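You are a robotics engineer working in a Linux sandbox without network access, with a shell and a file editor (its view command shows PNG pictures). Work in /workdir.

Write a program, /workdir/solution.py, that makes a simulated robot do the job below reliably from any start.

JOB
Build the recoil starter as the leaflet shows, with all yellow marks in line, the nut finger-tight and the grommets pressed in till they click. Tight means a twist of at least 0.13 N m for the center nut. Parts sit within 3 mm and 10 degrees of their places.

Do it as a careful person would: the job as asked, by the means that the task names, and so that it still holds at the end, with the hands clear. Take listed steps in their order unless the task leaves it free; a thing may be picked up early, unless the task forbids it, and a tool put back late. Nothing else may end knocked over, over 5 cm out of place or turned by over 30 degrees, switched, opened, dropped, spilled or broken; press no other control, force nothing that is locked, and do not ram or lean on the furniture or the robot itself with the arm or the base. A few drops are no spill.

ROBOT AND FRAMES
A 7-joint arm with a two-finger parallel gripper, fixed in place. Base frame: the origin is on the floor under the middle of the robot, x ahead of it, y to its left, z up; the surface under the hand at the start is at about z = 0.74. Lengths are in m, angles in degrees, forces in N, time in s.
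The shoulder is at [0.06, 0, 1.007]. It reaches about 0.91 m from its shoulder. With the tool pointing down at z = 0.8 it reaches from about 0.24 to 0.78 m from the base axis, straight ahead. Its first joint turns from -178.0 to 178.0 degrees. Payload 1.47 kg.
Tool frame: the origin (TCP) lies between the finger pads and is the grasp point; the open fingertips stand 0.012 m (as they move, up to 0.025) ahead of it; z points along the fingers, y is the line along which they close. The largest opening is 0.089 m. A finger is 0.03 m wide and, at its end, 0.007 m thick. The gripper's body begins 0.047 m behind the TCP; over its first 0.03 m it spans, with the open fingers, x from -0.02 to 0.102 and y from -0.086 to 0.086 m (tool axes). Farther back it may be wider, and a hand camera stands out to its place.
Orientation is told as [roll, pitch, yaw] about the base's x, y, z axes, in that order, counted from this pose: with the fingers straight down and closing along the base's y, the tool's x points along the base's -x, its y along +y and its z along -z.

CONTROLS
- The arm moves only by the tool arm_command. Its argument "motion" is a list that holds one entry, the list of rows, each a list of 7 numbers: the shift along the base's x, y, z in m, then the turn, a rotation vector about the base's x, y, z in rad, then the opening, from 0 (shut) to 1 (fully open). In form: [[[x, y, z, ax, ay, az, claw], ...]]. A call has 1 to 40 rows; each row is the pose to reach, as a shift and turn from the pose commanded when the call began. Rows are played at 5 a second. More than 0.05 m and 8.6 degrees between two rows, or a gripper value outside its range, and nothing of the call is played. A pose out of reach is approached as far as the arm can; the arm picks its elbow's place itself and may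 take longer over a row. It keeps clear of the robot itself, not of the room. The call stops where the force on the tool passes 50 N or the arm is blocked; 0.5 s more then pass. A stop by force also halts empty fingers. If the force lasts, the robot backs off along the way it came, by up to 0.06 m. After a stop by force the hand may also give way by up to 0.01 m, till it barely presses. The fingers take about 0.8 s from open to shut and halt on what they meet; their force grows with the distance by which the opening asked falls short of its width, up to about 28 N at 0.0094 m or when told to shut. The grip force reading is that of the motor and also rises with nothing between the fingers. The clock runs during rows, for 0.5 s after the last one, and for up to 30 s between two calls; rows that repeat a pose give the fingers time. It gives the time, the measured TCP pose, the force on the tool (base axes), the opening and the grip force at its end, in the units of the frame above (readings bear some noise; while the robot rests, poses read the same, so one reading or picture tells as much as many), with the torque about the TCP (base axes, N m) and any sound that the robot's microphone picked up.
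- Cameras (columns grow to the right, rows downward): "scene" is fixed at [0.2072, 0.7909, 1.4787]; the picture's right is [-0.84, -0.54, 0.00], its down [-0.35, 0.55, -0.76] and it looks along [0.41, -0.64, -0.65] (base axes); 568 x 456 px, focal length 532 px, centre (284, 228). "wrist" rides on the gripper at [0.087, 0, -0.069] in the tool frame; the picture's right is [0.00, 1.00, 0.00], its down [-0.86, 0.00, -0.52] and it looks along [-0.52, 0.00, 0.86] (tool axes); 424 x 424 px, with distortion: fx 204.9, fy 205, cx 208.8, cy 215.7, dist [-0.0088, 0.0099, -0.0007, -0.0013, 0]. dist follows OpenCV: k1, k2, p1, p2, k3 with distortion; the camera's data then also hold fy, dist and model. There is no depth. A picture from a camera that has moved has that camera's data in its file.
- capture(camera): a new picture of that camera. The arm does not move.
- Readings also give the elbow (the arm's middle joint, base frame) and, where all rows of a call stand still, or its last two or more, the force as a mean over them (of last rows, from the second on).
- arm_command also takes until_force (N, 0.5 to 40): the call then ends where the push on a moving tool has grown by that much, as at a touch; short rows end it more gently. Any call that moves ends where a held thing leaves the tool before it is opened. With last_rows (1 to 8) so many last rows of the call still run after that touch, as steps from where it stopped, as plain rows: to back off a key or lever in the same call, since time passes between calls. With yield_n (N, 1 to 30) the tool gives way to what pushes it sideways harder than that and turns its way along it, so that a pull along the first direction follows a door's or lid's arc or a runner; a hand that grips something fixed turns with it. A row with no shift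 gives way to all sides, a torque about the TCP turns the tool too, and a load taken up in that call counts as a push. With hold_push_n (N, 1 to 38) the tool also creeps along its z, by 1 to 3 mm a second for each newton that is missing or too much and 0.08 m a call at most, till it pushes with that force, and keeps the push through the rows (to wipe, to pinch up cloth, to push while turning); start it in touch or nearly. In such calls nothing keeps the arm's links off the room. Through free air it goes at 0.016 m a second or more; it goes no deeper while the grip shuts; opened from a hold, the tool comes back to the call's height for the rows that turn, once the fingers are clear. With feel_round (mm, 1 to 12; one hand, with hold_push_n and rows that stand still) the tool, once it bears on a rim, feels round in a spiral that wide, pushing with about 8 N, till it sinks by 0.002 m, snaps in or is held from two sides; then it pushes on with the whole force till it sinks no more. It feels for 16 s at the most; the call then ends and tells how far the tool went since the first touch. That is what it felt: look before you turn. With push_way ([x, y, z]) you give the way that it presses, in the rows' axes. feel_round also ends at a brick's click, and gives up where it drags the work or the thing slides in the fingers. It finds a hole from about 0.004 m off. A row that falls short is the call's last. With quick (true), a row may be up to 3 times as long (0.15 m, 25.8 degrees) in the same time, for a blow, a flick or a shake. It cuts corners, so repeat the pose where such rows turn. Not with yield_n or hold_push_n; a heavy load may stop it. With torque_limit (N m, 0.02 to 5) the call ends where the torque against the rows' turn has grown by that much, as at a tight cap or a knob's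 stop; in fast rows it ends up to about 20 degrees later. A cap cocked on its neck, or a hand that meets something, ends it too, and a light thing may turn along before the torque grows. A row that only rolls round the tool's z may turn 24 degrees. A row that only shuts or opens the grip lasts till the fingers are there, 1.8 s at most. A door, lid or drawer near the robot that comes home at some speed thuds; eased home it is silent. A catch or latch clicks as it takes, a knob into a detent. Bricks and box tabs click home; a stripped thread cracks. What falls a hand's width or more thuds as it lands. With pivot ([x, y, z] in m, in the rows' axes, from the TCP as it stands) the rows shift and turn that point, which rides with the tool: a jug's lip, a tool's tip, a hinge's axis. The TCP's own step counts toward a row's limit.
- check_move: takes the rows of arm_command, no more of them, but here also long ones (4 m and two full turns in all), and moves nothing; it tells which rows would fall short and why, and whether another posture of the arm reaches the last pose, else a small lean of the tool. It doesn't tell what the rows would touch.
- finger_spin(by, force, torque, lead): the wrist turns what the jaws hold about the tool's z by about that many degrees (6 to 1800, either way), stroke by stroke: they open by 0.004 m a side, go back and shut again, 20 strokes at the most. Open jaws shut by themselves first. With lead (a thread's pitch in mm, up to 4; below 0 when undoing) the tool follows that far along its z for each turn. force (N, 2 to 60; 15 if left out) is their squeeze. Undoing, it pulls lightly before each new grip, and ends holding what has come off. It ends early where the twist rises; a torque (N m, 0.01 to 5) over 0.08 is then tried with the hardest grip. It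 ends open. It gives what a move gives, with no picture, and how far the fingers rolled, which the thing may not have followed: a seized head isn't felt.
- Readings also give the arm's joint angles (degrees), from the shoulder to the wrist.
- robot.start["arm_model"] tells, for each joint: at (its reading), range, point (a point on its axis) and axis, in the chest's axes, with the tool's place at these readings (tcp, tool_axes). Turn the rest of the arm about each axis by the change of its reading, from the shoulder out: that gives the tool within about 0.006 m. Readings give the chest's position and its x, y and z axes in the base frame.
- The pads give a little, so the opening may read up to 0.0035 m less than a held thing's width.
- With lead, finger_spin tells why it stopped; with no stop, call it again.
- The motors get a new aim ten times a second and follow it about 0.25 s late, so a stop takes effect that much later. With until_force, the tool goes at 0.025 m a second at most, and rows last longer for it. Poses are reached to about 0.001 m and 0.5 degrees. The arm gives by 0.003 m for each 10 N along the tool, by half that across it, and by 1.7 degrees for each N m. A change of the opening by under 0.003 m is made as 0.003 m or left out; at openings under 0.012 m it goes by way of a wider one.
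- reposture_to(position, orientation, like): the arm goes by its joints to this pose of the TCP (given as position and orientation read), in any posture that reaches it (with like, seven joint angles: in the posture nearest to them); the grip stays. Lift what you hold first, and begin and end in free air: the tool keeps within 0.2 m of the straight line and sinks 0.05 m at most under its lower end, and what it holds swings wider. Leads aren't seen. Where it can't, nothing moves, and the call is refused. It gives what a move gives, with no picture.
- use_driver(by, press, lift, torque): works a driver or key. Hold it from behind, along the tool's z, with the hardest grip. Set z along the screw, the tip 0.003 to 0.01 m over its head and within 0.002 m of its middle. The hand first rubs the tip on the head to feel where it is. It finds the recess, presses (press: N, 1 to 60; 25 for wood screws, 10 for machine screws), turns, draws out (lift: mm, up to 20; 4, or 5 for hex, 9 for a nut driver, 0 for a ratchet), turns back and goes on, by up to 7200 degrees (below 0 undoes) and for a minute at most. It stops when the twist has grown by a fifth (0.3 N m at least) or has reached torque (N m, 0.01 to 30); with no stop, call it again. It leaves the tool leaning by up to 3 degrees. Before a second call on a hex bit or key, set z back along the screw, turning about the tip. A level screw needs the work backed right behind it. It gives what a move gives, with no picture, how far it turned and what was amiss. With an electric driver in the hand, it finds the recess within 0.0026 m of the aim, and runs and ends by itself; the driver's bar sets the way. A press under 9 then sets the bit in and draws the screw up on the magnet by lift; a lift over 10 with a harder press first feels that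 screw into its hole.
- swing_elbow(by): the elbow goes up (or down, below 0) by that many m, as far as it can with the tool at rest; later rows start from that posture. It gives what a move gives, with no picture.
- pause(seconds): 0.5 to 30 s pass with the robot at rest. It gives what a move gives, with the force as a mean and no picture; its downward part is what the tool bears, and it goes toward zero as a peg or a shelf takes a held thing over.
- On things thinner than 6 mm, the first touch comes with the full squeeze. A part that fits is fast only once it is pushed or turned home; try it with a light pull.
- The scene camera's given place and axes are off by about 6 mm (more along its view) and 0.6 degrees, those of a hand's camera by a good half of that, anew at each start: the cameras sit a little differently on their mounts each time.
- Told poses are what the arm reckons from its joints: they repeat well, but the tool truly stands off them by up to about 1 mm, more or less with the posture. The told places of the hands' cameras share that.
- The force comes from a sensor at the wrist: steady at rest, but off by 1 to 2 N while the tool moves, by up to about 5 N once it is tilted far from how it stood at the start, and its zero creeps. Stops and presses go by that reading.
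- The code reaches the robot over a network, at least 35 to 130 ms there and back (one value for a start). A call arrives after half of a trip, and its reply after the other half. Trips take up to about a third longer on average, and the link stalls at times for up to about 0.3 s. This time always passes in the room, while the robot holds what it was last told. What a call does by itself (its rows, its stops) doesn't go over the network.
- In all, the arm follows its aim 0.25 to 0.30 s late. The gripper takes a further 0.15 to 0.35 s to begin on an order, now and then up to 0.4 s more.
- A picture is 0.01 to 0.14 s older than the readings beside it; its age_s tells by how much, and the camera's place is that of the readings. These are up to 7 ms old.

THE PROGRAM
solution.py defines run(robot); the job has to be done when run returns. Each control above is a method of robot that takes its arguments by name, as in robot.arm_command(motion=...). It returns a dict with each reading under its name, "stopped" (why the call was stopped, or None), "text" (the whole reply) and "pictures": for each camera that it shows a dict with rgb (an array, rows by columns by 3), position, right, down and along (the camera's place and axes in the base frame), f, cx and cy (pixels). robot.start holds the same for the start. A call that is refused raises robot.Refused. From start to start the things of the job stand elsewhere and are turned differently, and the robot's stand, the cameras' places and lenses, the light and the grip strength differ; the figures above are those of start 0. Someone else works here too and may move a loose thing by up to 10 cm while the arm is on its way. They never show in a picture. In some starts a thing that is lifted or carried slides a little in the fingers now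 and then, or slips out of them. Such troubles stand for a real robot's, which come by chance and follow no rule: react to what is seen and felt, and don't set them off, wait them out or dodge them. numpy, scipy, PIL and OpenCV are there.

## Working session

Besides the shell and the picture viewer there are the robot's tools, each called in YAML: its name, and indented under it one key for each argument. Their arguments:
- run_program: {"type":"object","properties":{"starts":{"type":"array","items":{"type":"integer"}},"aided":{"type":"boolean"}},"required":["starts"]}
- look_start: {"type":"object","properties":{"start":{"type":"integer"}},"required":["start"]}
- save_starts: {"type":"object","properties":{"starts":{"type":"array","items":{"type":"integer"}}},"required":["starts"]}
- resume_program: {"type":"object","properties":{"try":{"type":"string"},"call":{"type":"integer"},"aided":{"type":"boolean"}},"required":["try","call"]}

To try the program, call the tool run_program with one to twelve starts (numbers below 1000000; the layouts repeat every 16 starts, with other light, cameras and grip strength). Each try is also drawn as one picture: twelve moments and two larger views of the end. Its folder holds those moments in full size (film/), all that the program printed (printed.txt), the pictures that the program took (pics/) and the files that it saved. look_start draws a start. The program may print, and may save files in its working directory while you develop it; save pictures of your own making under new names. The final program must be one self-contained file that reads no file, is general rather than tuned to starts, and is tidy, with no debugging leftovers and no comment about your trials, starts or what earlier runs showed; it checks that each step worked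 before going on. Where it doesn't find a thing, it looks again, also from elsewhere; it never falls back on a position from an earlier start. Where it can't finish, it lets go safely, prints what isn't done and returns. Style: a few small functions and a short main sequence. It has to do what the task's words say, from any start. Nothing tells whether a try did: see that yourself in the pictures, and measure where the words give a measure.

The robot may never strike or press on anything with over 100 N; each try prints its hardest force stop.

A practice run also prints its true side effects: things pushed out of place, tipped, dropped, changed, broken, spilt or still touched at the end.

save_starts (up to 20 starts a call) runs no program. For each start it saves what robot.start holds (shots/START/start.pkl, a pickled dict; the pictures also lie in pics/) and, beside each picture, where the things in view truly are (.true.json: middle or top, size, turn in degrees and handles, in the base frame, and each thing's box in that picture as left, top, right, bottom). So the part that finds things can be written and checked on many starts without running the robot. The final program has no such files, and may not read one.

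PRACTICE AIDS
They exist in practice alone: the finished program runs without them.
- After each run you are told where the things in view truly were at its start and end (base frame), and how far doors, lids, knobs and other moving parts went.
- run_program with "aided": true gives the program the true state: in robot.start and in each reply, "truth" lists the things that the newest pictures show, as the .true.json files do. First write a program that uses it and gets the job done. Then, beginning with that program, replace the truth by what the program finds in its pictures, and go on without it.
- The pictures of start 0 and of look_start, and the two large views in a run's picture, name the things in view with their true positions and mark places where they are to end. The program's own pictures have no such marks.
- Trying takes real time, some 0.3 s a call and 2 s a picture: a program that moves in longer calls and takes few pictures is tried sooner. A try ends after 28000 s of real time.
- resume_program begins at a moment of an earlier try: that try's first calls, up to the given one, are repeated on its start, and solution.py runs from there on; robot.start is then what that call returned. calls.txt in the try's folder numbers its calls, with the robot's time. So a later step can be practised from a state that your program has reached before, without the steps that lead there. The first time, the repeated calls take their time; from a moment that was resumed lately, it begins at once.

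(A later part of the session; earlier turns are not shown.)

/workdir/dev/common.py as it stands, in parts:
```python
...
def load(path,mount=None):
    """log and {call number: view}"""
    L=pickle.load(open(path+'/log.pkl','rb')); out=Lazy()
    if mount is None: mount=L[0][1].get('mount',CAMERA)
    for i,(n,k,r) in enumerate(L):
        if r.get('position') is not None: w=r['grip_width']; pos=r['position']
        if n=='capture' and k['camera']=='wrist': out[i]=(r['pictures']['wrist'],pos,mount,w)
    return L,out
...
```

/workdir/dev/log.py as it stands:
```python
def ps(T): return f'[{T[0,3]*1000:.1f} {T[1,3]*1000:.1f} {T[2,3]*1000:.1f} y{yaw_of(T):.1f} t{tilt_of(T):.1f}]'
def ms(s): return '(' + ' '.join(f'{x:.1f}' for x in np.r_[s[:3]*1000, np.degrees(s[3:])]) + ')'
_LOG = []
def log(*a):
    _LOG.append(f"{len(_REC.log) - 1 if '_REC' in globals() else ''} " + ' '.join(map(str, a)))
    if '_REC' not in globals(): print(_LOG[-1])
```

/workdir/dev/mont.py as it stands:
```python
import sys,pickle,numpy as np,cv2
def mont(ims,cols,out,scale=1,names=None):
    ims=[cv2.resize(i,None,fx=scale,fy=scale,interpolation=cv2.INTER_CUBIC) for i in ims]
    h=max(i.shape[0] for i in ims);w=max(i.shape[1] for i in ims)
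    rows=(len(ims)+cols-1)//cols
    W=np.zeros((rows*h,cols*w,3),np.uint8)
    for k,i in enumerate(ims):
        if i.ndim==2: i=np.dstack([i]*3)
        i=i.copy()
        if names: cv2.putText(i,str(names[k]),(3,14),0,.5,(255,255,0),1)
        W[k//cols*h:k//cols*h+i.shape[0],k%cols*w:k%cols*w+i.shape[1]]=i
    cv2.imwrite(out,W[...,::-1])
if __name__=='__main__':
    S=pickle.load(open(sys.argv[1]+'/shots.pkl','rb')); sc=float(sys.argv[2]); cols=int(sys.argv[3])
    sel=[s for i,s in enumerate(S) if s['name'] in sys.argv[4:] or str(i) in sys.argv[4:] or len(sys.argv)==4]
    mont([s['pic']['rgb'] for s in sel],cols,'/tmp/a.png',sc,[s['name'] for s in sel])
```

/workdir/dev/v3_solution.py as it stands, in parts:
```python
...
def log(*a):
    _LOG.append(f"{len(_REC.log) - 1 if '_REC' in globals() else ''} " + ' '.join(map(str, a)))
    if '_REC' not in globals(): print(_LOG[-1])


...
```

```bash
cd /workdir; for s in 103 106 109; do echo "##### $s"; grep -n -E "==|!!|grip|right|stray|changes|tri |mirror|sides" runs/020_start$s/notes.txt | awk '/== starter pawl/{p=1} /== friction/{p=0} p' | cut -c1-220; done
```

```text
##### 103
16:79 == starter pawl 133.7 [-12, -7, -18, 143, -7, 9, 5]
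18:84   tri [612.9 5.3 740.6 y-2.1 t0.0] 0.86 lean [613.1 5.1 740.6 y-2.1 t1.7] 0.87
19:84   mirror [0.66, 0.58]
20:87   grip [612.9 5.3 770.3 y-2.1 t180.0] w 0.014 of 0.0146 (-0.2 -0.1 -0.1 0.0 -0.0 0.1)
21:90 !! lost [615.2 71.8 858.1 y-32.7 t179.8] 0.0029 None
22:93 !! the arm stopped in row 8: the held thing left the tool; the commanded pose is now the measured one [614.7 71.5 888.0 y-32.6 t179.8] 0.0227 None
23:93 == starter pawl 160.1 [18, 22, -12, 102, 5, 56, 36]
25:103   changes [(0.74, [624, 3, 745]), (0.56, [551, 46, 745]), (0.31, [558, 21, 805]), (0.29, [617, -23, 775]), (0.27, [617, 28, 781])]
26:111   sides [(138, 0.01, 0.0), (42, 0.01, 0.0)]
27:111   sides [(94, 0.01, 0.02), (89, 0.01, 0.02)]
28:111   stray [595.0 -15.4 743.5 y-178.0 t91.4] 0.01
29:119   sides [(179, 0.67, 0.59), (2, 0.58, 0.45)]
30:119   stray [556.8 47.8 750.7 y176.3 t179.0] 0.68
32:119   right [545.8 46.5 766.6 y-110.0 t180.0] 34 -0.2
33:125   grip [545.8 46.5 766.6 y-110.0 t180.0] w 0.0338 of 0.0343 (1.0 -0.5 0.3 0.0 0.1 0.2)
34:125   right -> [506.6 -206.3 764.6 y-25.0 t117.0] part [521.3 -203.4 752.7 y-108.2 t116.1]
35:128   right at (-0.0 0.0 0.2 0.1 0.1 0.1) 0.0338 [22, 66, -46, 147, -1, -79, 47]  the force on the tool changed by
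36:140   changes [(0.74, [522, -217, 745]), (0.74, [624, 3, 745]), (0.3, [617, -22, 769]), (0.27, [617, 29, 781]), (0.22, [515, -243, 745])]
37:148   sides [(85, 0.62, 0.67), (92, 0.5, 0.52)]
38:148   sides [(85, 0.62, 0.68), (92, 0.54, 0.55)]
39:148   stray [516.3 -202.9 746.1 y-99.3 t85.2] 0.63
40:156   sides [(87, 0.61, 0.67), (93, 0.51, 0.55)]
41:156   sides [(87, 0.62, 0.67), (93, 0.51, 0.55)]
42:156   stray [516.2 -202.8 746.5 y-99.3 t87.1] 0.62
43:164   sides [(122, 0.01, 0.0), (58, 0.01, 0.0)]
44:164   sides [(62, 0.04, 0.05), (122, 0.04, 0.04)]
45:164   stray [595.3 0.8 752.9 y171.3 t67.1] 0.04
46:172   sides [(122, 0.02, 0.0), (59, 0.02, 0.03)]
47:172   sides [(130, 0.08, 0.09), (50, 0.08, 0.1)]
48:172   stray [598.0 -33.1 786.5 y-50.0 t49.3] 0.08
49:180   sides [(48, 0.1, 0.05), (137, 0.08, 0.04)]
50:180   sides [(46, 0.15, 0.1), (139, 0.14, 0.08)]
51:180   stray [590.7 38.8 807.9 y21.3 t46.4] 0.15
52:188   sides [(93, 0.49, 0.55), (87, 0.45, 0.48)]
53:188   sides [(85, 0.63, 0.68), (95, 0.54, 0.57)]
54:188   stray [516.5 -202.9 746.6 y-99.6 t85.5] 0.65
55:188   right [526.7 -216.2 769.5 y-10.0 t145.0] 37 -4.7
56:193   grip [526.7 -216.2 769.5 y-10.0 t145.0] w 0.0364 of 0.0372 (0.2 -0.0 -0.6 0.1 0.2 0.0)
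57:193   right -> [502.4 -206.6 767.1 y-25.0 t129.7] part [526.4 -205.3 752.8 y-111.0 t0.0]
58:196   right at (0.3 -0.4 0.3 0.2 -0.1 0.2) 0.0364 [34, 31, -53, 140, 164, 31, -141]  the force on the tool changed by
59:208   changes [(0.74, [625, 3, 745]), (0.64, [509, -212, 745]), (0.29, [617, -23, 769]), (0.27, [617, 28, 781]), (0.2, [608, -48, 799])]
60:216   sides [(91, 0.56, 0.65), (89, 0.45, 0.5)]
61:216   sides [(91, 0.56, 0.66), (89, 0.45, 0.5)]
62:216   stray [516.3 -201.0 748.2 y-117.4 t91.1] 0.57
63:224   sides [(17, 0.01, 0.0), (163, 0.01, 0.0)]
64:224   sides [(127, 0.06, 0.04), (48, 0.08, 0.07)]
65:224   stray [573.4 -1.8 741.1 y143.2 t46.9] 0.08
66:234   sides [(94, 0.61, 0.63), (86, 0.52, 0.5)]
67:234   sides [(94, 0.61, 0.64), (86, 0.52, 0.5)]
68:234   stray [516.6 -201.1 747.9 y-117.4 t94.0] 0.61
69:242   sides [(122, 0.01, 0.01), (58, 0.01, 0.01)]
70:242   sides [(52, 0.06, 0.05), (138, 0.07, 0.05)]
71:242   stray [586.3 -34.2 782.2 y119.8 t54.7] 0.07
72:250   sides [(136, 0.1, 0.06), (46, 0.09, 0.04)]
73:250   sides [(66, 0.14, 0.09), (115, 0.12, 0.1)]
74:250   stray [597.0 24.8 798.6 y150.5 t65.5] 0.15
75:258   sides [(45, 0.1, 0.07), (139, 0.11, 0.07)]
76:258   sides [(153, 0.13, 0.1), (27, 0.11, 0.09)]
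77:258   stray [610.9 -58.0 810.7 y-92.2 t26.6] 0.12
78:258   right [491.9 -200.1 766.7 y-30.0 t122.0] 37 2.3
79:263   grip [491.9 -200.1 766.7 y-30.0 t122.0] w 0.0356 of 0.0369 (0.1 -0.2 -0.5 -0.0 0.0 -0.1)
80:263   right -> [539.9 -224.2 768.6 y-25.0 t145.0] part [527.3 -205.5 747.9 y-114.9 t2.9]
81:266   right at (-0.7 0.6 0.2 -0.1 -0.2 -0.1) 0.0353 [-10, 60, -26, 64, 19, 96, -10]  the force on the tool changed by
82:276   changes [(0.74, [625, 3, 745]), (0.71, [523, -214, 745]), (0.3, [617, -22, 769]), (0.27, [617, 29, 781]), (0.21, [515, -240, 745])]
83:284   sides [(1, 0.7, 0.62), (178, 0.57, 0.44)]
84:284   stray [526.6 -203.4 740.5 y-118.9 t0.9] 0.7
85:287   tri [526.7 -203.6 740.3 y-119.2 t0.0] 0.9 lean [526.6 -203.6 740.3 y-119.2 t0.7] 0.91
86:287   mirror [0.76, 0.61]
87:290   grip [526.7 -203.6 770.0 y60.8 t180.0] w 0.014 of 0.0146 (-0.0 -0.2 0.3 0.1 -0.0 -0.3)
93:310 == starter pawl 1020.2 [13, -8, -44, 143, -22, 10, 17]
95:315   tri [579.9 -96.9 740.4 y2.0 t0.0] 0.85 lean [580.2 -97.2 740.3 y2.1 t2.6] 0.89
96:315   mirror [0.7, 0.59]
97:318   grip [579.9 -96.9 770.1 y2.0 t180.0] w 0.014 of 0.0146 (-0.0 0.7 -0.1 -0.0 0.3 0.1)
102:337 == starter pawl 1062.4 [19, -9, -51, 142, -26, 11, 20]
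105:344   tri [557.6 62.4 740.2 y-12.0 t0.0] 0.89 lean [557.9 62.3 740.2 y-12.0 t1.6] 0.89
106:344   mirror [0.7, 0.59]
107:347   grip [557.6 62.4 769.9 y-12.0 t180.0] w 0.014 of 0.0146 (0.1 -0.7 0.2 -0.3 -0.1 0.1)
##### 106
16:79 == starter pawl 131.7 [-10, -7, -21, 143, -9, 9, 7]
18:84   tri [610.6 -2.3 740.2 y-19.8 t0.0] 0.81 lean [610.9 -2.3 740.1 y-19.6 t2.7] 0.81
19:84   mirror [0.64, 0.55]
20:87   grip [610.6 -2.3 769.9 y-19.8 t180.0] w 0.0141 of 0.0146 (-0.2 0.2 0.0 0.1 0.1 -0.1)
26:107 == starter pawl 177.4 [-10, -7, -20, 143, -8, 9, 6]
28:112   tri [597.7 -138.6 740.5 y-2.3 t0.0] 0.77 lean [598.1 -138.8 740.3 y-1.9 t3.6] 0.79
29:112   mirror [0.63, 0.53]
30:115   grip [597.7 -138.6 770.2 y-2.3 t180.0] w 0.0141 of 0.0146 (-0.0 -0.4 0.1 -0.0 -0.1 -0.0)
31:118 !! lost [658.2 57.2 857.6 y19.7 t179.9] 0.0032 None
32:121 !! the arm stopped in row 13: the held thing left the tool; the commanded pose is now the measured one [658.0 57.1 887.3 y19.6 t179.9] 0.0232 None
33:121 == starter pawl 203.7 [9, 29, -4, 91, 2, 60, -15]
35:131   changes [(0.7, [610, -141, 745]), (0.56, [626, 69, 745]), (0.27, [607, -114, 775]), (0.26, [595, -164, 787]), (0.21, [619, 94, 805])]
36:139   sides [(145, 0.03, 0.0), (34, 0.03, 0.0)]
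37:139   sides [(104, 0.03, 0.0), (76, 0.03, 0.0)]
38:139   stray [626.3 -139.8 747.3 y131.7 t75.7] 0.03
39:147   sides [(3, 0.53, 0.44), (178, 0.48, 0.38)]
40:147   sides [(4, 0.52, 0.44), (179, 0.46, 0.37)]
41:147   stray [618.4 74.1 740.9 y-31.2 t2.7] 0.53
42:155   sides [(139, 0.09, 0.06), (42, 0.09, 0.07)]
43:155   sides [(98, 0.16, 0.09), (80, 0.14, 0.08)]
44:155   stray [578.6 -107.9 803.1 y-122.2 t97.4] 0.15
45:163   sides [(128, 0.1, 0.07), (47, 0.07, 0.03)]
46:163   sides [(101, 0.12, 0.1), (68, 0.08, 0.06)]
47:163   stray [576.4 -148.6 811.7 y172.3 t100.6] 0.11
48:171   sides [(90, 0.24, 0.22), (106, 0.18, 0.15)]
49:171   sides [(64, 0.19, 0.18), (113, 0.16, 0.13)]
50:171   stray [615.5 84.4 799.0 y0.7 t90.5] 0.23
51:174   tri [618.0 74.1 740.7 y-30.3 t0.0] 0.75 lean [618.2 73.4 740.7 y-30.4 t4.6] 0.74
52:174   mirror [0.58, 0.49]
53:178 !! something is in the way of the fingers at the starter pawl [617.5 74.7 805.5 y-30.4 t179.9] 0.0217 None
54:178 == starter pawl 452.8 [32, 32, -27, 105, 19, 48, 25]
56:188   changes [(0.7, [610, -141, 745]), (0.5, [626, 69, 745]), (0.28, [608, -114, 775]), (0.25, [595, -164, 787]), (0.2, [601, 76, 751])]
57:196   sides [(3, 0.53, 0.42), (175, 0.45, 0.31)]
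58:196   sides [(3, 0.53, 0.43), (176, 0.45, 0.33)]
59:196   stray [618.3 74.7 740.5 y-30.8 t3.2] 0.53
60:204   sides [(147, 0.02, 0.0), (33, 0.02, 0.0)]
61:204   sides [(48, 0.02, 0.0), (131, 0.02, 0.0)]
62:204   stray [618.2 -143.7 733.2 y159.3 t32.8] 0.02
63:212   sides [(43, 0.1, 0.07), (140, 0.08, 0.04)]
64:212   sides [(112, 0.17, 0.13), (68, 0.15, 0.13)]
65:212   stray [579.8 -102.0 810.3 y101.0 t67.6] 0.15
66:220   sides [(89, 0.07, 0.03), (87, 0.09, 0.06)]
67:220   sides [(139, 0.13, 0.09), (45, 0.11, 0.08)]
68:220   stray [585.7 -149.8 816.9 y80.4 t45.4] 0.11
69:228   sides [(3, 0.57, 0.52), (176, 0.55, 0.43)]
70:228   sides [(3, 0.58, 0.52), (177, 0.52, 0.44)]
71:228   stray [603.7 60.7 740.1 y-2.7 t3.5] 0.59
72:231   tri [603.5 61.2 740.9 y-3.1 t0.0] 0.79 lean [603.6 60.9 740.8 y-2.9 t2.8] 0.8
73:231   mirror [0.62, 0.56]
74:235 !! something is in the way of the fingers at the starter pawl [603.9 61.5 805.2 y-3.2 t179.9] 0.0217 None
75:235 == starter pawl 704.7 [45, 35, -44, 108, 32, 49, -12]
77:245   changes [(0.71, [610, -141, 745]), (0.51, [629, 69, 745]), (0.28, [608, -114, 775]), (0.26, [595, -164, 787]), (0.21, [604, 76, 751])]
78:253   sides [(2, 0.62, 0.54), (177, 0.53, 0.46)]
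79:253   sides [(2, 0.62, 0.53), (178, 0.55, 0.45)]
80:253   stray [603.2 60.9 740.4 y-3.4 t1.3] 0.62
81:261   sides [(149, 0.03, 0.0), (31, 0.03, 0.0)]
82:261   sides [(21, 0.04, 0.0), (159, 0.04, 0.0)]
83:261   stray [589.5 -138.1 731.4 y-64.6 t20.5] 0.04
84:269   sides [(2, 0.5, 0.41), (177, 0.43, 0.31)]
85:269   sides [(2, 0.51, 0.4), (177, 0.43, 0.3)]
86:269   stray [619.0 73.1 740.5 y-30.5 t2.2] 0.51
87:277   sides [(40, 0.1, 0.05), (134, 0.07, 0.02)]
88:277   sides [(81, 0.15, 0.1), (97, 0.12, 0.08)]
89:277   stray [569.4 -103.3 800.5 y179.9 t80.8] 0.14
90:285   sides [(105, 0.06, 0.02), (78, 0.07, 0.04)]
91:285   sides [(56, 0.11, 0.09), (115, 0.07, 0.05)]
92:285   stray [558.1 -138.0 780.3 y144.1 t56.6] 0.11
93:293   sides [(3, 0.63, 0.5), (177, 0.57, 0.46)]
94:293   sides [(2, 0.64, 0.55), (178, 0.58, 0.46)]
95:293   stray [603.2 60.5 740.1 y-3.4 t2.2] 0.62
97:293   right [609.6 47.4 765.6 y65.0 t180.0] 38 -4.2
98:298   grip [609.6 47.4 765.6 y65.0 t180.0] w 0.0369 of 0.0376 (-0.1 -0.6 0.4 0.0 0.3 -0.1)
99:298   right -> [508.7 -210.6 765.9 y-25.0 t178.4] part [523.1 -204.7 740.2 y-93.4 t1.8]
100:301   right at (0.1 0.2 -0.3 -0.2 -0.2 -0.0) 0.0369 [25, 36, -51, 122, 44, 41, -30]  the force on the tool changed by
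101:313   changes [(0.84, [622, 64, 745]), (0.71, [524, -221, 745]), (0.7, [610, -141, 745]), (0.32, [617, 37, 805]), (0.32, [613, 90, 805])]
102:321   sides [(2, 0.69, 0.68), (178, 0.6, 0.51)]
103:321   stray [522.9 -205.1 740.4 y-92.5 t2.1] 0.69
104:324   tri [523.1 -204.8 740.6 y-92.6 t0.0] 0.87 lean [522.9 -205.3 740.6 y-92.4 t3.0] 0.91
105:324   mirror [0.72, 0.6]
106:327   grip [523.1 -204.8 770.3 y-92.6 t180.0] w 0.0141 of 0.0146 (0.2 0.0 0.0 -0.2 0.0 -0.1)
111:346 == starter pawl 1116.7 [-6, -7, -25, 143, -11, 9, 8]
113:351   tri [619.6 74.4 740.7 y-30.9 t0.0] 0.82 lean [619.8 74.2 740.6 y-30.7 t1.9] 0.83
114:351   mirror [0.65, 0.57]
115:354   grip [619.6 74.4 770.4 y-30.9 t180.0] w 0.0141 of 0.0146 (1.7 1.5 3.0 -0.1 -0.1 0.1)
116:357 !! lost [619.9 75.0 785.5 y-30.9 t179.8] 0.0021 None
117:360 !! the arm stopped in row 1: the held thing left the tool; the commanded pose is now the measured one [620.0 74.8 816.0 y-30.9 t179.8] 0.0228 None
118:360 == starter pawl 1140.6 [29, 31, -24, 104, 16, 49, 28]
120:370   changes [(0.18, [608, 79, 751]), (0.1, [628, 61, 745])]
121:378   sides [(1, 0.65, 0.58), (179, 0.58, 0.5)]
122:378   stray [612.2 76.4 740.8 y-25.9 t1.2] 0.67
123:381   tri [612.0 76.6 740.3 y-25.9 t0.0] 0.85 lean [612.1 76.0 740.2 y-25.3 t3.4] 0.84
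124:381   mirror [0.64, 0.56]
125:385 !! something is in the way of the fingers at the starter pawl [612.1 77.2 802.9 y-25.9 t179.6] 0.0217 None
126:385 == starter pawl 1222.5 [34, 32, -29, 106, 20, 47, 20]
128:395   changes [(0.18, [614, 78, 751]), (0.1, [633, 60, 745])]
129:403   sides [(2, 0.64, 0.59), (178, 0.57, 0.47)]
130:403   sides [(3, 0.62, 0.59), (178, 0.55, 0.49)]
131:403   stray [612.0 76.0 740.3 y-24.8 t2.0] 0.65
132:411   sides [(1, 0.69, 0.62), (179, 0.6, 0.51)]
133:411   stray [612.0 76.4 740.4 y-25.2 t0.9] 0.69
134:414   tri [612.2 76.5 740.4 y-25.4 t0.0] 0.84 lean [612.4 76.1 740.4 y-25.3 t3.1] 0.86
135:414   mirror [0.67, 0.57]
136:418 !! something is in the way of the fingers at the starter pawl [612.4 77.0 802.8 y-25.3 t179.9] 0.0217 None
137:418 == starter pawl 1340.7 [46, 37, -43, 105, 33, 51, 12]
139:428   changes [(0.18, [611, 78, 751]), (0.09, [634, 61, 745])]
140:436   sides [(2, 0.65, 0.6), (178, 0.54, 0.48)]
141:436   sides [(2, 0.63, 0.61), (179, 0.53, 0.48)]
142:436   stray [611.9 76.2 740.1 y-25.1 t1.7] 0.65
143:444   sides [(2, 0.68, 0.61), (177, 0.6, 0.51)]
144:444   stray [612.0 76.2 740.1 y-25.1 t1.5] 0.68
146:444   right [615.0 58.7 765.7 y60.0 t180.0] 37 -4.2
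147:449   grip [615.0 58.7 765.7 y60.0 t180.0] w 0.0359 of 0.0373 (0.3 -0.1 0.3 0.1 0.1 0.0)
148:449   right -> [508.6 -209.9 765.9 y-25.0 t179.1] part [526.2 -205.4 740.2 y-110.1 t1.3]
149:452   right at (-0.0 -0.4 -0.2 -0.0 0.2 -0.1) 0.0359 [24, 36, -51, 121, 42, 42, -29]  the force on the tool changed by
150:464   changes [(0.74, [522, -221, 745]), (0.66, [629, 69, 745]), (0.27, [534, -197, 787]), (0.24, [621, 43, 799]), (0.24, [621, 94, 805])]
151:472   sides [(1, 0.69, 0.6), (178, 0.57, 0.46)]
152:472   stray [526.2 -206.4 740.6 y-111.2 t1.0] 0.7
153:475   tri [526.2 -206.3 740.8 y-110.7 t0.0] 0.86 lean [526.1 -206.6 740.7 y-110.5 t2.1] 0.89
154:475   mirror [0.72, 0.63]
155:478   grip [526.2 -206.3 770.5 y-110.7 t180.0] w 0.0141 of 0.0146 (-0.0 -0.3 0.4 0.4 0.1 -0.3)
156:481 !! lost [610.5 -82.3 858.0 y-22.1 t179.6] 0.0032 None
157:484 !! the arm stopped in row 15: the held thing left the tool; the commanded pose is now the measured one [610.4 -82.4 888.1 y-22.2 t179.6] 0.0224 None
158:484 == starter pawl 1565.4 [12, 23, -23, 103, 10, 57, 7]
160:494   changes [(0.94, [573, -47, 745]), (0.65, [629, 69, 745]), (0.36, [566, -72, 781]), (0.34, [575, -20, 781]), (0.26, [576, 7, 805])]
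161:502   sides [(31, 0.03, 0.0), (150, 0.02, 0.0)]
162:502   sides [(17, 0.03, 0.0), (163, 0.03, 0.0)]
163:502   stray [505.2 -222.8 729.2 y-5.2 t29.5] 0.03
164:510   sides [(30, 0.79, 0.75), (148, 0.61, 0.53)]
165:510   stray [576.1 -35.5 744.2 y-136.6 t30.6] 0.79
167:510   right [588.0 -28.7 768.5 y40.0 t180.0] 16 -3.5
168:515   grip [588.0 -28.7 768.5 y40.0 t180.0] w 0.0141 of 0.0157 (-0.5 -0.0 0.3 0.1 -0.0 0.1)
169:515   right -> [534.2 -221.1 770.3 y-25.0 t156.4] part [533.1 -218.3 742.5 y158.1 t20.0]
170:518   right at (0.3 -0.3 -1.3 -0.0 0.1 -0.1) 0.0137 [-3, 25, -15, 131, 56, 2, -45]  the force on the tool changed by
171:528   changes [(0.66, [629, 69, 745]), (0.64, [526, -218, 745]), (0.24, [622, 94, 799]), (0.23, [622, 43, 793]), (0.21, [542, -197, 781])]
172:536   sides [(1, 0.75, 0.69), (179, 0.59, 0.51)]
173:536   stray [530.9 -220.1 740.4 y143.9 t0.9] 0.76
174:539   tri [531.0 -220.1 740.1 y143.6 t0.0] 0.84 lean [531.0 -219.9 740.1 y143.4 t1.4] 0.85
175:539   mirror [0.67, 0.57]
176:542   grip [531.0 -220.1 769.8 y-36.4 t180.0] w 0.0141 of 0.0146 (0.2 -0.2 0.5 -0.1 -0.0 -0.1)
##### 109
16:79 == starter pawl 124.5 [-15, -6, -15, 143, -6, 9, 4]
18:84   tri [621.7 -23.4 741.3 y-27.7 t0.0] 0.84 lean [622.0 -23.5 741.2 y-27.6 t2.2] 0.85
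19:84   mirror [0.65, 0.56]
20:87   grip [621.7 -23.4 771.0 y-27.7 t180.0] w 0.0141 of 0.0146 (0.3 0.3 0.3 -0.1 -0.0 -0.1)
25:106 == starter pawl 166.4 [-15, -6, -15, 143, -7, 10, 6]
28:113   tri [582.9 61.3 740.2 y0.8 t0.0] 0.87 lean [583.2 61.0 740.2 y1.0 t2.1] 0.86
29:113   mirror [0.68, 0.58]
30:116   grip [582.9 61.3 769.9 y0.8 t180.0] w 0.0141 of 0.0146 (0.6 0.1 -0.2 0.0 0.0 0.1)
35:135 == starter pawl 208.8 [-14, -6, -16, 143, -7, 9, 6]
37:140   tri [584.3 -144.8 741.4 y16.0 t0.0] 0.81 lean [584.8 -144.9 741.4 y16.0 t3.3] 0.84
38:140   mirror [0.66, 0.57]
39:143   grip [584.3 -144.8 771.1 y16.0 t180.0] w 0.0141 of 0.0146 (0.4 -0.1 0.1 0.0 -0.1 -0.0)
40:146 !! lost [667.7 147.6 858.3 y121.4 t180.0] 0.0029 None
41:149 !! the arm stopped in row 18: the held thing left the tool; the commanded pose is now the measured one [667.8 147.1 888.4 y121.2 t179.9] 0.0227 None
42:149 == starter pawl 234.2 [-5, 37, 25, 82, -16, 65, -98]
44:159   changes [(0.82, [757, 5, 745]), (0.7, [595, -143, 745]), (0.47, [736, 22, 775]), (0.34, [732, -5, 787]), (0.29, [717, 40, 805])]
45:167   sides [(141, 0.03, 0.0), (37, 0.03, 0.01)]
46:167   sides [(37, 0.19, 0.15), (148, 0.23, 0.14)]
47:167   stray [568.2 -122.5 750.3 y90.5 t42.1] 0.19
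48:175   sides [(179, 0.67, 0.61), (1, 0.53, 0.42)]
49:175   stray [756.2 16.3 750.5 y-92.6 t179.0] 0.67
51:175   right [765.9 5.4 768.3 y5.0 t170.0] 37 -0.2
52:180   grip [765.9 5.4 768.3 y5.0 t170.0] w 0.0368 of 0.0375 (0.4 0.2 -0.0 -0.0 0.1 0.1)
53:180   right -> [511.2 -210.9 770.0 y-25.0 t117.0] part [524.0 -204.2 752.0 y-120.2 t127.6]
54:183   right at (0.4 -0.2 0.1 0.0 -0.1 -0.2) 0.0368 [-38, 49, 13, 146, 1, -77, -10]  the force on the tool changed by
55:193   changes [(0.7, [595, -143, 745]), (0.66, [518, -215, 745]), (0.26, [595, -116, 769]), (0.25, [586, -169, 793]), (0.2, [511, -241, 745])]
56:201   sides [(86, 0.63, 0.68), (92, 0.52, 0.55)]
57:201   sides [(87, 0.63, 0.68), (92, 0.52, 0.55)]
58:201   stray [516.1 -200.4 746.4 y-115.0 t86.5] 0.64
59:209   sides [(70, 0.02, 0.0), (111, 0.03, 0.0)]
60:209   sides [(111, 0.03, 0.0), (69, 0.02, 0.0)]
61:209   stray [597.5 -142.7 738.1 y-142.0 t69.5] 0.03
62:217   sides [(91, 0.11, 0.08), (89, 0.12, 0.09)]
63:217   sides [(118, 0.24, 0.17), (56, 0.29, 0.18)]
64:217   stray [566.5 -120.9 749.4 y85.3 t54.1] 0.27
65:225   sides [(112, 0.09, 0.07), (68, 0.1, 0.07)]
66:225   sides [(77, 0.15, 0.14), (101, 0.14, 0.13)]
67:225   stray [583.0 -124.7 818.0 y-98.2 t78.9] 0.17
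68:233   sides [(109, 0.26, 0.31), (74, 0.25, 0.29)]
69:233   sides [(95, 0.55, 0.63), (84, 0.5, 0.56)]
70:233   stray [515.7 -200.3 747.1 y-114.7 t94.5] 0.56
71:233   right [522.5 -216.0 769.3 y-25.0 t145.0] 37 -4.6
72:238   grip [522.5 -216.0 769.3 y-25.0 t145.0] w 0.0365 of 0.0373 (0.3 0.2 0.0 0.1 -0.0 0.1)
73:238   right -> [501.6 -206.0 766.9 y-25.0 t128.5] part [526.3 -205.2 753.0 y-110.3 t0.5]
74:241   right at (0.1 -0.3 0.1 0.1 0.1 0.0) 0.0365 [-41, 38, 17, 151, 5, -59, -12]  the force on the tool changed by
75:251   changes [(0.7, [595, -143, 745]), (0.59, [510, -209, 745]), (0.26, [595, -116, 769]), (0.25, [583, -167, 793]), (0.17, [517, -235, 805])]
76:259   sides [(91, 0.59, 0.67), (89, 0.51, 0.55)]
77:259   sides [(91, 0.61, 0.66), (89, 0.51, 0.56)]
78:259   stray [514.0 -197.7 747.8 y-112.1 t91.1] 0.6
79:267   sides [(59, 0.03, 0.0), (126, 0.03, 0.01)]
80:267   sides [(52, 0.25, 0.16), (129, 0.25, 0.18)]
81:267   stray [566.1 -121.0 749.1 y83.6 t51.6] 0.23
82:275   sides [(94, 0.61, 0.64), (86, 0.52, 0.51)]
83:275   sides [(94, 0.61, 0.63), (86, 0.52, 0.51)]
84:275   stray [514.3 -197.9 748.3 y-112.6 t94.3] 0.61
85:283   sides [(150, 0.11, 0.06), (32, 0.11, 0.06)]
86:283   sides [(124, 0.29, 0.22), (56, 0.27, 0.2)]
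87:283   stray [566.5 -98.3 749.5 y85.9 t56.2] 0.27
88:291   sides [(112, 0.12, 0.09), (64, 0.09, 0.06)]
89:291   sides [(94, 0.14, 0.1), (77, 0.15, 0.09)]
90:291   stray [580.2 -121.2 818.7 y148.8 t76.7] 0.14
91:299   sides [(120, 0.15, 0.12), (60, 0.15, 0.13)]
92:299   sides [(100, 0.59, 0.65), (80, 0.61, 0.67)]
93:299   stray [505.4 -216.6 743.9 y65.6 t79.7] 0.6
94:299   right [489.7 -199.0 767.0 y-25.0 t122.0] 37 2.3
95:304   grip [489.7 -199.0 767.0 y-25.0 t122.0] w 0.0352 of 0.0369 (-0.4 -0.3 0.3 0.2 -0.1 0.0)
96:304   right -> [540.6 -224.7 768.6 y-25.0 t145.0] part [527.2 -205.5 747.5 y-114.6 t2.8]
97:307   right at (-0.5 -0.2 0.5 -0.1 0.2 0.0) 0.0347 [-14, 59, -19, 62, 14, 96, -8]  the force on the tool changed by
98:317   changes [(0.76, [526, -223, 745]), (0.7, [595, -142, 745]), (0.31, [538, -199, 787]), (0.25, [583, -166, 793]), (0.25, [595, -115, 775])]
99:325   sides [(0, 0.7, 0.62), (180, 0.58, 0.48)]
100:325   stray [530.7 -210.8 740.4 y-118.9 t0.2] 0.69
101:328   tri [530.7 -210.8 740.5 y-118.8 t0.0] 0.87 lean [530.9 -211.0 740.5 y-118.8 t1.3] 0.87
102:328   mirror [0.81, 0.69]
103:331   grip [530.7 -210.8 770.2 y61.2 t180.0] w 0.0141 of 0.0146 (-0.2 -0.1 0.1 -0.0 0.1 0.2)
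```

```bash
cd /workdir; grep -h -E "press" runs/020_start*/notes.txt | cut -c1-200; grep -B12 -A14 "!! the arm fell" runs/020_start108/notes.txt | cut -c1-200
```

```text
491   press (0.3 0.0 1.5 0.0 0.0 0.1) 0.0184 snap [-2.3, -0.5, 3.6] stopped in row 20: the force on the tool changed b
519   press (-0.5 -0.0 0.2 -0.1 -0.3 0.1) 0.0184 snap [-14.3, -4.3, 23.2] 
547   press (0.7 -0.4 -1.4 0.4 -0.1 -0.1) 0.0187 snap [-10.0, -6.1, 24.1] 
290   press (0.0 1.1 -2.0 0.2 -0.3 -0.1) 0.0189 snap [-14.3, -3.1, 27.7] 
319   press (-0.3 -1.0 -0.1 -0.3 -0.3 0.1) 0.0185 snap [-16.5, -4.9, 23.6] 
347   press (1.6 0.3 -0.1 0.1 0.3 -0.0) 0.0185 snap [-2.6, -1.4, 3.6] stopped in row 20: the force on the tool changed b
290   press (0.8 0.8 -1.8 0.3 -0.5 -0.1) 0.0187 snap [-10.7, -0.6, 26.4] 
318   press (-0.3 -0.4 0.3 0.3 -0.1 0.1) 0.0183 snap [-16.2, -4.0, 24.5] 
346   press (0.7 -0.1 0.5 0.1 0.2 0.0) 0.0183 snap [-2.6, -0.6, 3.5] stopped in row 20: the force on the tool changed b
686   press (-0.1 0.8 -0.9 1.0 -1.6 0.1) 0.0184 snap [-11.9, -0.7, 28.2] 
714   press (-0.0 -0.6 0.3 -0.3 0.1 0.0) 0.0184 snap [-2.2, -0.1, 2.2] stopped in row 21: the force on the tool changed b
742   press (1.7 0.6 -1.2 0.1 -0.2 -0.1) 0.0188 snap [-9.8, -5.0, 25.2] 
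288   press (-0.3 0.4 -0.9 0.8 -1.2 0.3) 0.0184 snap [-12.8, -2.0, 26.4] 
316   press (-0.3 -0.1 0.5 0.0 -0.0 0.0) 0.0184 snap [-4.3, -2.2, 1.4] stopped in row 21: the force on the tool changed b
344   press (1.6 0.6 -1.1 -0.0 -0.1 -0.1) 0.0187 snap [-11.9, -5.9, 23.7] 
285   press (1.0 0.1 -1.7 0.1 -0.3 -0.0) 0.0183 snap [-13.1, -2.9, 27.3] 
314   press (-0.3 -0.3 0.4 1.0 -1.5 0.4) 0.0189 None [-9.3, -2.7, 21.7] 
359   press (-0.4 0.2 0.1 -0.1 0.1 0.0) 0.0189 snap [-15.6, -4.4, 22.9] 
388   press (-0.4 -0.9 0.0 1.0 -1.3 0.3) 0.0189 snap [-11.1, -5.3, 25.6] 
473   press (1.9 0.4 -2.0 0.1 -0.1 0.0) 0.0189 snap [-11.3, -2.1, 25.6] 
501   press (-0.5 -0.0 0.5 -0.1 -0.1 0.0) 0.0184 snap [-2.1, -1.5, 2.6] stopped in row 21: the force on the tool changed b
529   press (0.3 -0.4 0.6 0.1 0.0 0.0) 0.0184 snap [-1.9, -1.5, 3.4] stopped in row 20: the force on the tool changed b
287   press (-0.4 1.4 -1.4 0.1 -0.1 -0.1) 0.0187 snap [-3.4, 1.5, 5.1] stopped in row 21: the force on the tool changed b
316   press (-1.0 -1.1 -0.4 0.9 -1.4 0.4) 0.0187 snap [-12.0, -1.2, 23.0] 
344   press (0.9 0.4 -0.4 -0.2 0.2 0.0) 0.0184 snap [-3.1, 0.3, 5.1] stopped in row 20: the force on the tool changed b
284   down (0.7 0.1 1.4 -0.0 -0.2 -0.0) 0.0183 [0.3, 0.0, 0.9] None
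285   press (1.0 0.1 -1.7 0.1 -0.3 -0.0) 0.0183 snap [-13.1, -2.9, 27.3] 
290   check (0.5 -0.1 0.4 0.0 0.0 0.1) 0.92
298 == mounting grommet 638.6 [-9, -7, -21, 144, -9, 8, 7]
300   seen mounting grommet [(0.94, '[534.8 -45.4 742.5 y0.0 t0.0]'), (0.94, '[535.0 5.6 743.0 y0.0 t0.0]')]
303   tri [534.7 -45.3 746.2 y0.3 t0.0] 0.94 lean [535.4 -45.4 746.3 y0.5 t2.6] 0.93
306   grip [534.7 -45.3 781.4 y-5.5 t180.0] w 0.018 of 0.0190 (0.2 0.7 -0.6 -0.1 -0.1 0.1)
310   hand 0.018 (0.0 0.0 0.3 0.0 0.0 0.0) 0.89 (0.0 -0.1 0.0 -0.0 -0.0 -1.2) 0.91
312   down (-0.1 -0.3 6.1 0.2 0.3 -0.0) 0.018 [-0.2, 0.0, 0.2] None
313   felt (-1.7 -0.7 1.2 0.9 -1.1 0.4) 0.0189 None  it sank and bears again, or is held from t
314   press (-0.3 -0.3 0.4 1.0 -1.5 0.4) 0.0189 None [-9.3, -2.7, 21.7] 
317 !! lost [732.2 198.3 834.3 y19.4 t178.0] 0.0189 pop
322 !! the arm fell short of its goal [534.9 -45.3 811.3 y-5.5 t179.5] 0.0276 None
322 == mounting grommet 695.7 [17, 16, -23, 126, 9, 39, -6]
330   changes [(0.1, [601, 265, 751])]
338   stray [534.7 -44.5 745.6 y145.1 t0.1] 0.58
346   stray [593.9 284.1 745.6 y86.5 t138.4] 0.22
349   tri [534.7 -44.6 746.1 y145.3 t0.0] 0.97 lean [534.9 -44.7 746.2 y145.6 t0.6] 0.97
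352   grip [534.7 -44.6 781.3 y-5.4 t180.0] w 0.018 of 0.0190 (-0.2 0.2 -0.0 0.0 -0.0 -0.3)
356   hand 0.018 (0.0 0.0 0.6 0.0 0.0 0.0) 0.86 (-0.0 -0.2 0.0 0.0 -0.0 -0.7) 0.92
358   down (0.2 0.1 1.4 0.0 0.3 0.0) 0.0189 [-0.1, 0.0, 0.2] None
359   press (-0.4 0.2 0.1 -0.1 0.1 0.0) 0.0189 snap [-15.6, -4.4, 22.9] 
364   check (-0.4 0.2 0.2 0.0 0.0 0.1) 0.86
372 == mounting grommet 791.4 [-14, -6, -16, 143, -6, 9, 4]
374   seen mounting grommet [(0.97, '[535.2 4.6 742.9 y0.0 t0.0]')]
377   tri [535.0 4.7 746.1 y0.3 t0.0] 0.96 lean [535.5 4.8 746.1 y0.5 t1.7] 0.94
380   grip [535.0 4.7 781.2 y10.6 t180.0] w 0.018 of 0.0190 (-0.1 0.3 -0.0 0.2 0.2 -0.1)
```

```bash
cd /workdir; cat dev/common.py | head -60; cat > /tmp/calls.py <<'E'
import sys, pickle, numpy as np
L=pickle.load(open(f'/workdir/runs/{sys.argv[1]}/log.pkl','rb'))
for rng in sys.argv[2:]:
    a,b=map(int,rng.split('-'))
    for i in range(a,b+1):
        n,k,r=L[i]
        o={x:y for x,y in k.items() if x!='motion'}
        m=k.get('motion')
        print(i,n,o,(len(m[0]),np.round(np.array(m[0][-1])*[1e3,1e3,1e3,57.3,57.3,57.3,88.8],1).tolist()) if m else '', 't',r.get('time_s'),r.get('position'),r.get('orientation'),'F',r.get('ft_force'),'T',r.get('ft_torque'),'w',r.get('grip_width'),r.get('heard'),(r.get('stopped') or '')[:110])
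    print()
E
python3 /tmp/calls.py 020_start106 172-178 382-385; python3 /tmp/calls.py 020_start108 312-322; grep -n "^PAWL" -A12 dev/v3_solution.py
```

```text
import pickle,glob,sys
for f in sorted(glob.glob('/workdir/dev/p[0-9]_*.py'))+['/workdir/dev/log.py']: exec(compile(open(f).read(),f,'exec'))
sys.path.insert(0,'/workdir/dev')
from mont import mont
def overlay(v,shape,pose,half=40,k=6,gain=1.3):
    c=v.project(pose[:3,3]); x0,y0=np.round(c-half).astype(int)
    im=cv2.getRectSubPix(v.image*np.where(v.clear,1,.6)[...,None].astype(np.float32),(2*half,2*half),(x0+half-.5,y0+half-.5))
    im=np.clip(cv2.resize(im,None,fx=k,fy=k,interpolation=cv2.INTER_CUBIC)*gain,0,255).astype(np.uint8)
    if shape is not None:
        t=trace(shape,pose,v,1.5); ok=(t[3]>.3)&(abs(misses(t,pose,v))<.6)
        for q,o in zip((v.project(apply(pose,t[0]))-[x0,y0]+.5)*k,ok): cv2.circle(im,(int(q[0]),int(q[1])),1,(0,255,0) if o else (255,0,255),-1)
    return im
class Lazy(dict):
    def __getitem__(s,i):
        p,pos,mount,w=dict.__getitem__(s,i); v=View({**p,'rgb':cv2.imdecode(p['png'],1)})
        return v.mount(frame(pos,v.camera[:3,:3]@CAMERA[:3,:3].T),mount,w)
def load(path,mount=None):
    """log and {call number: view}"""
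    L=pickle.load(open(path+'/log.pkl','rb')); out=Lazy()
    if mount is None: mount=L[0][1].get('mount',CAMERA)
    for i,(n,k,r) in enumerate(L):
        if r.get('position') is not None: w=r['grip_width']; pos=r['position']
        if n=='capture' and k['camera']=='wrist': out[i]=(r['pictures']['wrist'],pos,mount,w)
    return L,out
def things(r):
    T=r['truth']; return T['things'] if isinstance(T,dict) else T
def u8(im): return np.clip(im,0,255).astype(np.uint8)
PARTS=[CASSETTE,PULLEY,PAWL,SPRING,RETAINER,WASHER,NUT,GROMMET]
def true_pose(t):
    part=[p for p in PARTS if p.name==t['name']][0]
    yaw=t['yaw']+(90 if part is PAWL else -90); p=np.array([*t['centre'][:2],t['foot_top_z'][0]])
    if t['tilt']>5: p[2]=t['centre'][2]
    off={CASSETTE.name:-.0045,PAWL.name:-.011}.get(part.name,0)
    return part,level(p+turn('z',yaw)@[off,0,0],yaw)
172 arm_command {} (16, [-5.6, -33.6, -57.4, -0.3, 1.1, -100.8, 24.6]) t 442.8 [0.6186, 0.0746, 0.8502] [-0.2, 0.2, 148.8] F [0.3, 0.4, 0.3] T [-0.07, 0.04, 0.0] w 0.0249 None 
173 arm_command {'until_force': 5} (12, [-0.1, -0.2, -49.5, -0.0, 0.1, -0.0, 24.6]) t 445.9 [0.618, 0.074, 0.8004] [-0.2, 0.2, 148.8] F [0.6, 0.2, 0.2] T [-0.03, 0.07, -0.01] w 0.0249 None 
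174 capture {'camera': 'wrist'}  t None None None F None T None w None None 
175 arm_command {} (3, [-0.3, 0.1, 0.0, -0.0, 0.1, 0.9, 24.6]) t 447.5 [0.6178, 0.074, 0.8005] [-0.1, -0.1, 149.7] F [0.5, 0.1, 0.0] T [-0.02, 0.07, 0.0] w 0.0249 None 
176 arm_command {'until_force': 5} (9, [0.1, 0.0, -30.1, -0.0, -0.0, -0.0, 24.6]) t 449.7 [0.6173, 0.0741, 0.7756] [0.0, -0.1, 149.6] F [0.4, 0.1, 0.7] T [-0.07, 0.08, 0.0] w 0.0249 None stopped in row 8: the force on the tool changed by as much as was asked; the commanded pose now lies on the ro
177 arm_command {} (3, [0.0, 0.0, 0.0, 0.0, 0.0, 0.0, 22.6]) t 450.9 [0.6172, 0.0742, 0.7757] [0.0, -0.1, 149.6] F [0.6, 0.2, 0.2] T [-0.05, 0.09, 0.0] w 0.0217 None 
178 arm_command {} (6, [-0.0, -0.0, 30.0, -0.0, -0.0, -0.0, 22.6]) t 452.8 [0.6175, 0.0747, 0.8055] [0.0, -0.1, 149.6] F [0.5, -0.1, -0.1] T [0.0, 0.06, -0.01] w 0.0217 None 

382 arm_command {} (3, [-0.2, 0.2, 0.0, -0.1, 0.1, 0.1, 24.6]) t 1217.0 [0.6124, 0.0763, 0.8004] [-0.3, 0.2, 154.1] F [0.9, 0.0, 0.0] T [0.01, 0.13, -0.01] w 0.0249 None 
383 arm_command {'until_force': 5} (9, [-0.1, 0.1, -30.4, -0.1, 0.1, 0.0, 24.6]) t 1219.4 [0.6121, 0.0772, 0.7732] [0.3, -0.2, 154.1] F [1.0, -0.2, 0.9] T [0.0, 0.2, -0.01] w 0.0249 None stopped in row 9: the force on the tool changed by as much as was asked; the commanded pose now lies on the ro
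384 arm_command {} (3, [0.0, 0.0, 0.0, 0.0, 0.0, 0.0, 22.6]) t 1220.7 [0.612, 0.0773, 0.7732] [0.3, -0.2, 154.1] F [1.3, 0.3, 0.2] T [-0.01, 0.21, -0.01] w 0.0217 None 
385 arm_command {} (6, [-0.0, -0.0, 30.0, 0.0, -0.0, -0.0, 22.6]) t 1222.5 [0.6121, 0.0772, 0.8029] [0.3, -0.2, 154.1] F [1.2, 0.3, 0.0] T [-0.03, 0.18, -0.02] w 0.0217 None 

312 arm_command {'until_force': 5} (6, [0.0, 0.2, -17.0, -0.0, -0.1, 0.0, 7.0]) t 663.5 [0.7326, 0.1991, 0.8089] [-0.3, 0.0, -161.0] F [-0.2, 0.0, 0.2] T [0.0, 0.09, 0.0] w 0.018 None stopped in row 4: the force on the tool changed by as much as was asked; the commanded pose now lies on the ro
313 arm_command {'hold_push_n': 8, 'push_way': [0, 0, -1], 'feel_round': 4} (8, [0.0, 0.0, 0.0, 0.0, 0.0, 0.0, 7.0]) t 671.8 [0.731, 0.1987, 0.804] [-0.5, 1.5, -160.6] F [1.8, 1.0, 0.8] T [0.01, 0.06, 0.0] w 0.0189 None stopped in row 8: it sank and bears again, or is held from two sides; the commanded pose is now the measured o
314 arm_command {'until_force': 32} (21, [-0.0, -0.0, -18.0, 0.0, -0.0, -0.0, 7.0]) t 676.6 [0.7324, 0.1991, 0.8032] [-0.4, 1.9, -160.6] F [-9.3, -2.7, 21.7] T [-0.05, 0.31, 0.0] w 0.0189 None 
315 arm_command {} (6, [0.0, 0.0, 15.5, 0.0, 0.0, -0.0, 7.0]) t 678.5 [0.7316, 0.1991, 0.8023] [-0.4, 1.7, -160.6] F [2.5, 1.6, 1.3] T [0.04, 0.0, -0.01] w 0.0189 snap 
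316 arm_command {} (6, [0.8, 0.0, 16.4, 0.1, -0.2, 0.0, 7.0]) t 680.3 [0.7317, 0.1992, 0.8024] [-0.4, 1.3, -160.7] F [13.9, 4.3, -18.8] T [0.09, -0.26, -0.02] w 0.0189 None 
317 arm_command {} (6, [0.7, -0.1, 16.3, 0.2, -0.6, 0.1, 7.0]) t 682.2 [0.7322, 0.1983, 0.8343] [-0.4, 2.0, -160.6] F [0.4, 0.0, -0.3] T [-0.01, 0.08, -0.02] w 0.0189 pop 
318 arm_command {} (3, [0.0, 0.0, 0.0, 0.0, 0.0, 0.0, 7.0]) t 683.4 [0.7322, 0.1983, 0.8341] [-0.4, 2.0, -160.6] F [0.5, 0.0, -0.1] T [-0.01, 0.09, -0.02] w 0.0189 None 
319 arm_command {} (18, [-197.4, -243.2, 36.8, -0.7, 1.9, -24.8, 7.0]) t 687.6 [0.535, -0.0449, 0.8708] [0.0, 0.0, 174.9] F [0.8, -0.1, -0.3] T [0.0, 0.13, 0.0] w 0.0189 None 
320 arm_command {'until_force': 5} (20, [-0.1, -0.0, -89.9, -0.0, -0.0, -0.1, 7.0]) t 692.3 [0.5344, -0.0447, 0.7806] [0.3, 0.4, 174.5] F [0.5, 0.0, -0.2] T [-0.01, 0.09, 0.0] w 0.0189 None 
321 arm_command {} (3, [0.0, 0.0, 0.0, 0.0, 0.0, 0.0, 27.0]) t 693.9 [0.5344, -0.0446, 0.7807] [0.3, 0.4, 174.5] F [0.5, 0.1, -0.2] T [-0.03, 0.09, 0.0] w 0.0276 None 
322 arm_command {} (6, [0.0, 0.0, 30.0, -0.0, -0.0, 0.0, 27.0]) t 695.7 [0.5349, -0.0453, 0.8113] [0.3, 0.4, 174.5] F [0.6, -0.2, 0.0] T [0.0, 0.1, -0.01] w 0.0276 None 

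158:PAWL = Part(
159-    "starter pawl", np.vstack([
160-        path([(5.7, -4.6), TOOTH[0]], 10.1, BLUE), path(TOOTH, 10.1, BLUE, FAR), path(TOOTH, 0, BLUE, NEAR),
161-        path([TOOTH[-1], (5.7, 4.6)], 10.1, BLUE), ring(7.3, 10.1, BLUE, FAR, arc=(48, 320)),
162-        ring(7.3, 0, BLUE, NEAR, arc=(48, 320)), ring(3.15, 10.1, DARK)]),
163-    [(4, 6.5, AZURE, True), (0, 2, SHADE, True)], 10.1 * MM, 14.6 * MM, 4.5 * MM, 360)
164-SPRING = Part(
165-    "friction spring", np.vstack([ring(10.9, 8, DARK, FAR), ring(10.9, 0.8, DARK, NEAR)]),
166-    [(7.5, 10, BLACK, True), (0, 5.5, BLACK, False), (2.6, 4, WHITE, False), (13, 17, BLACK, False)],
167-    9 * MM, 22 * MM, 1.5 * MM)
168-RETAINER = Part(
169-    "pawl retainer", np.vstack([ring(43.9, 1.2), ring(14.5, 9.8), ring(4.3, 9.8, DARK)]),
170-    [(7, 41, GOLD, True), (47, 54, GOLD, False)], 10 * MM, 29 * MM, 3 * MM)
```

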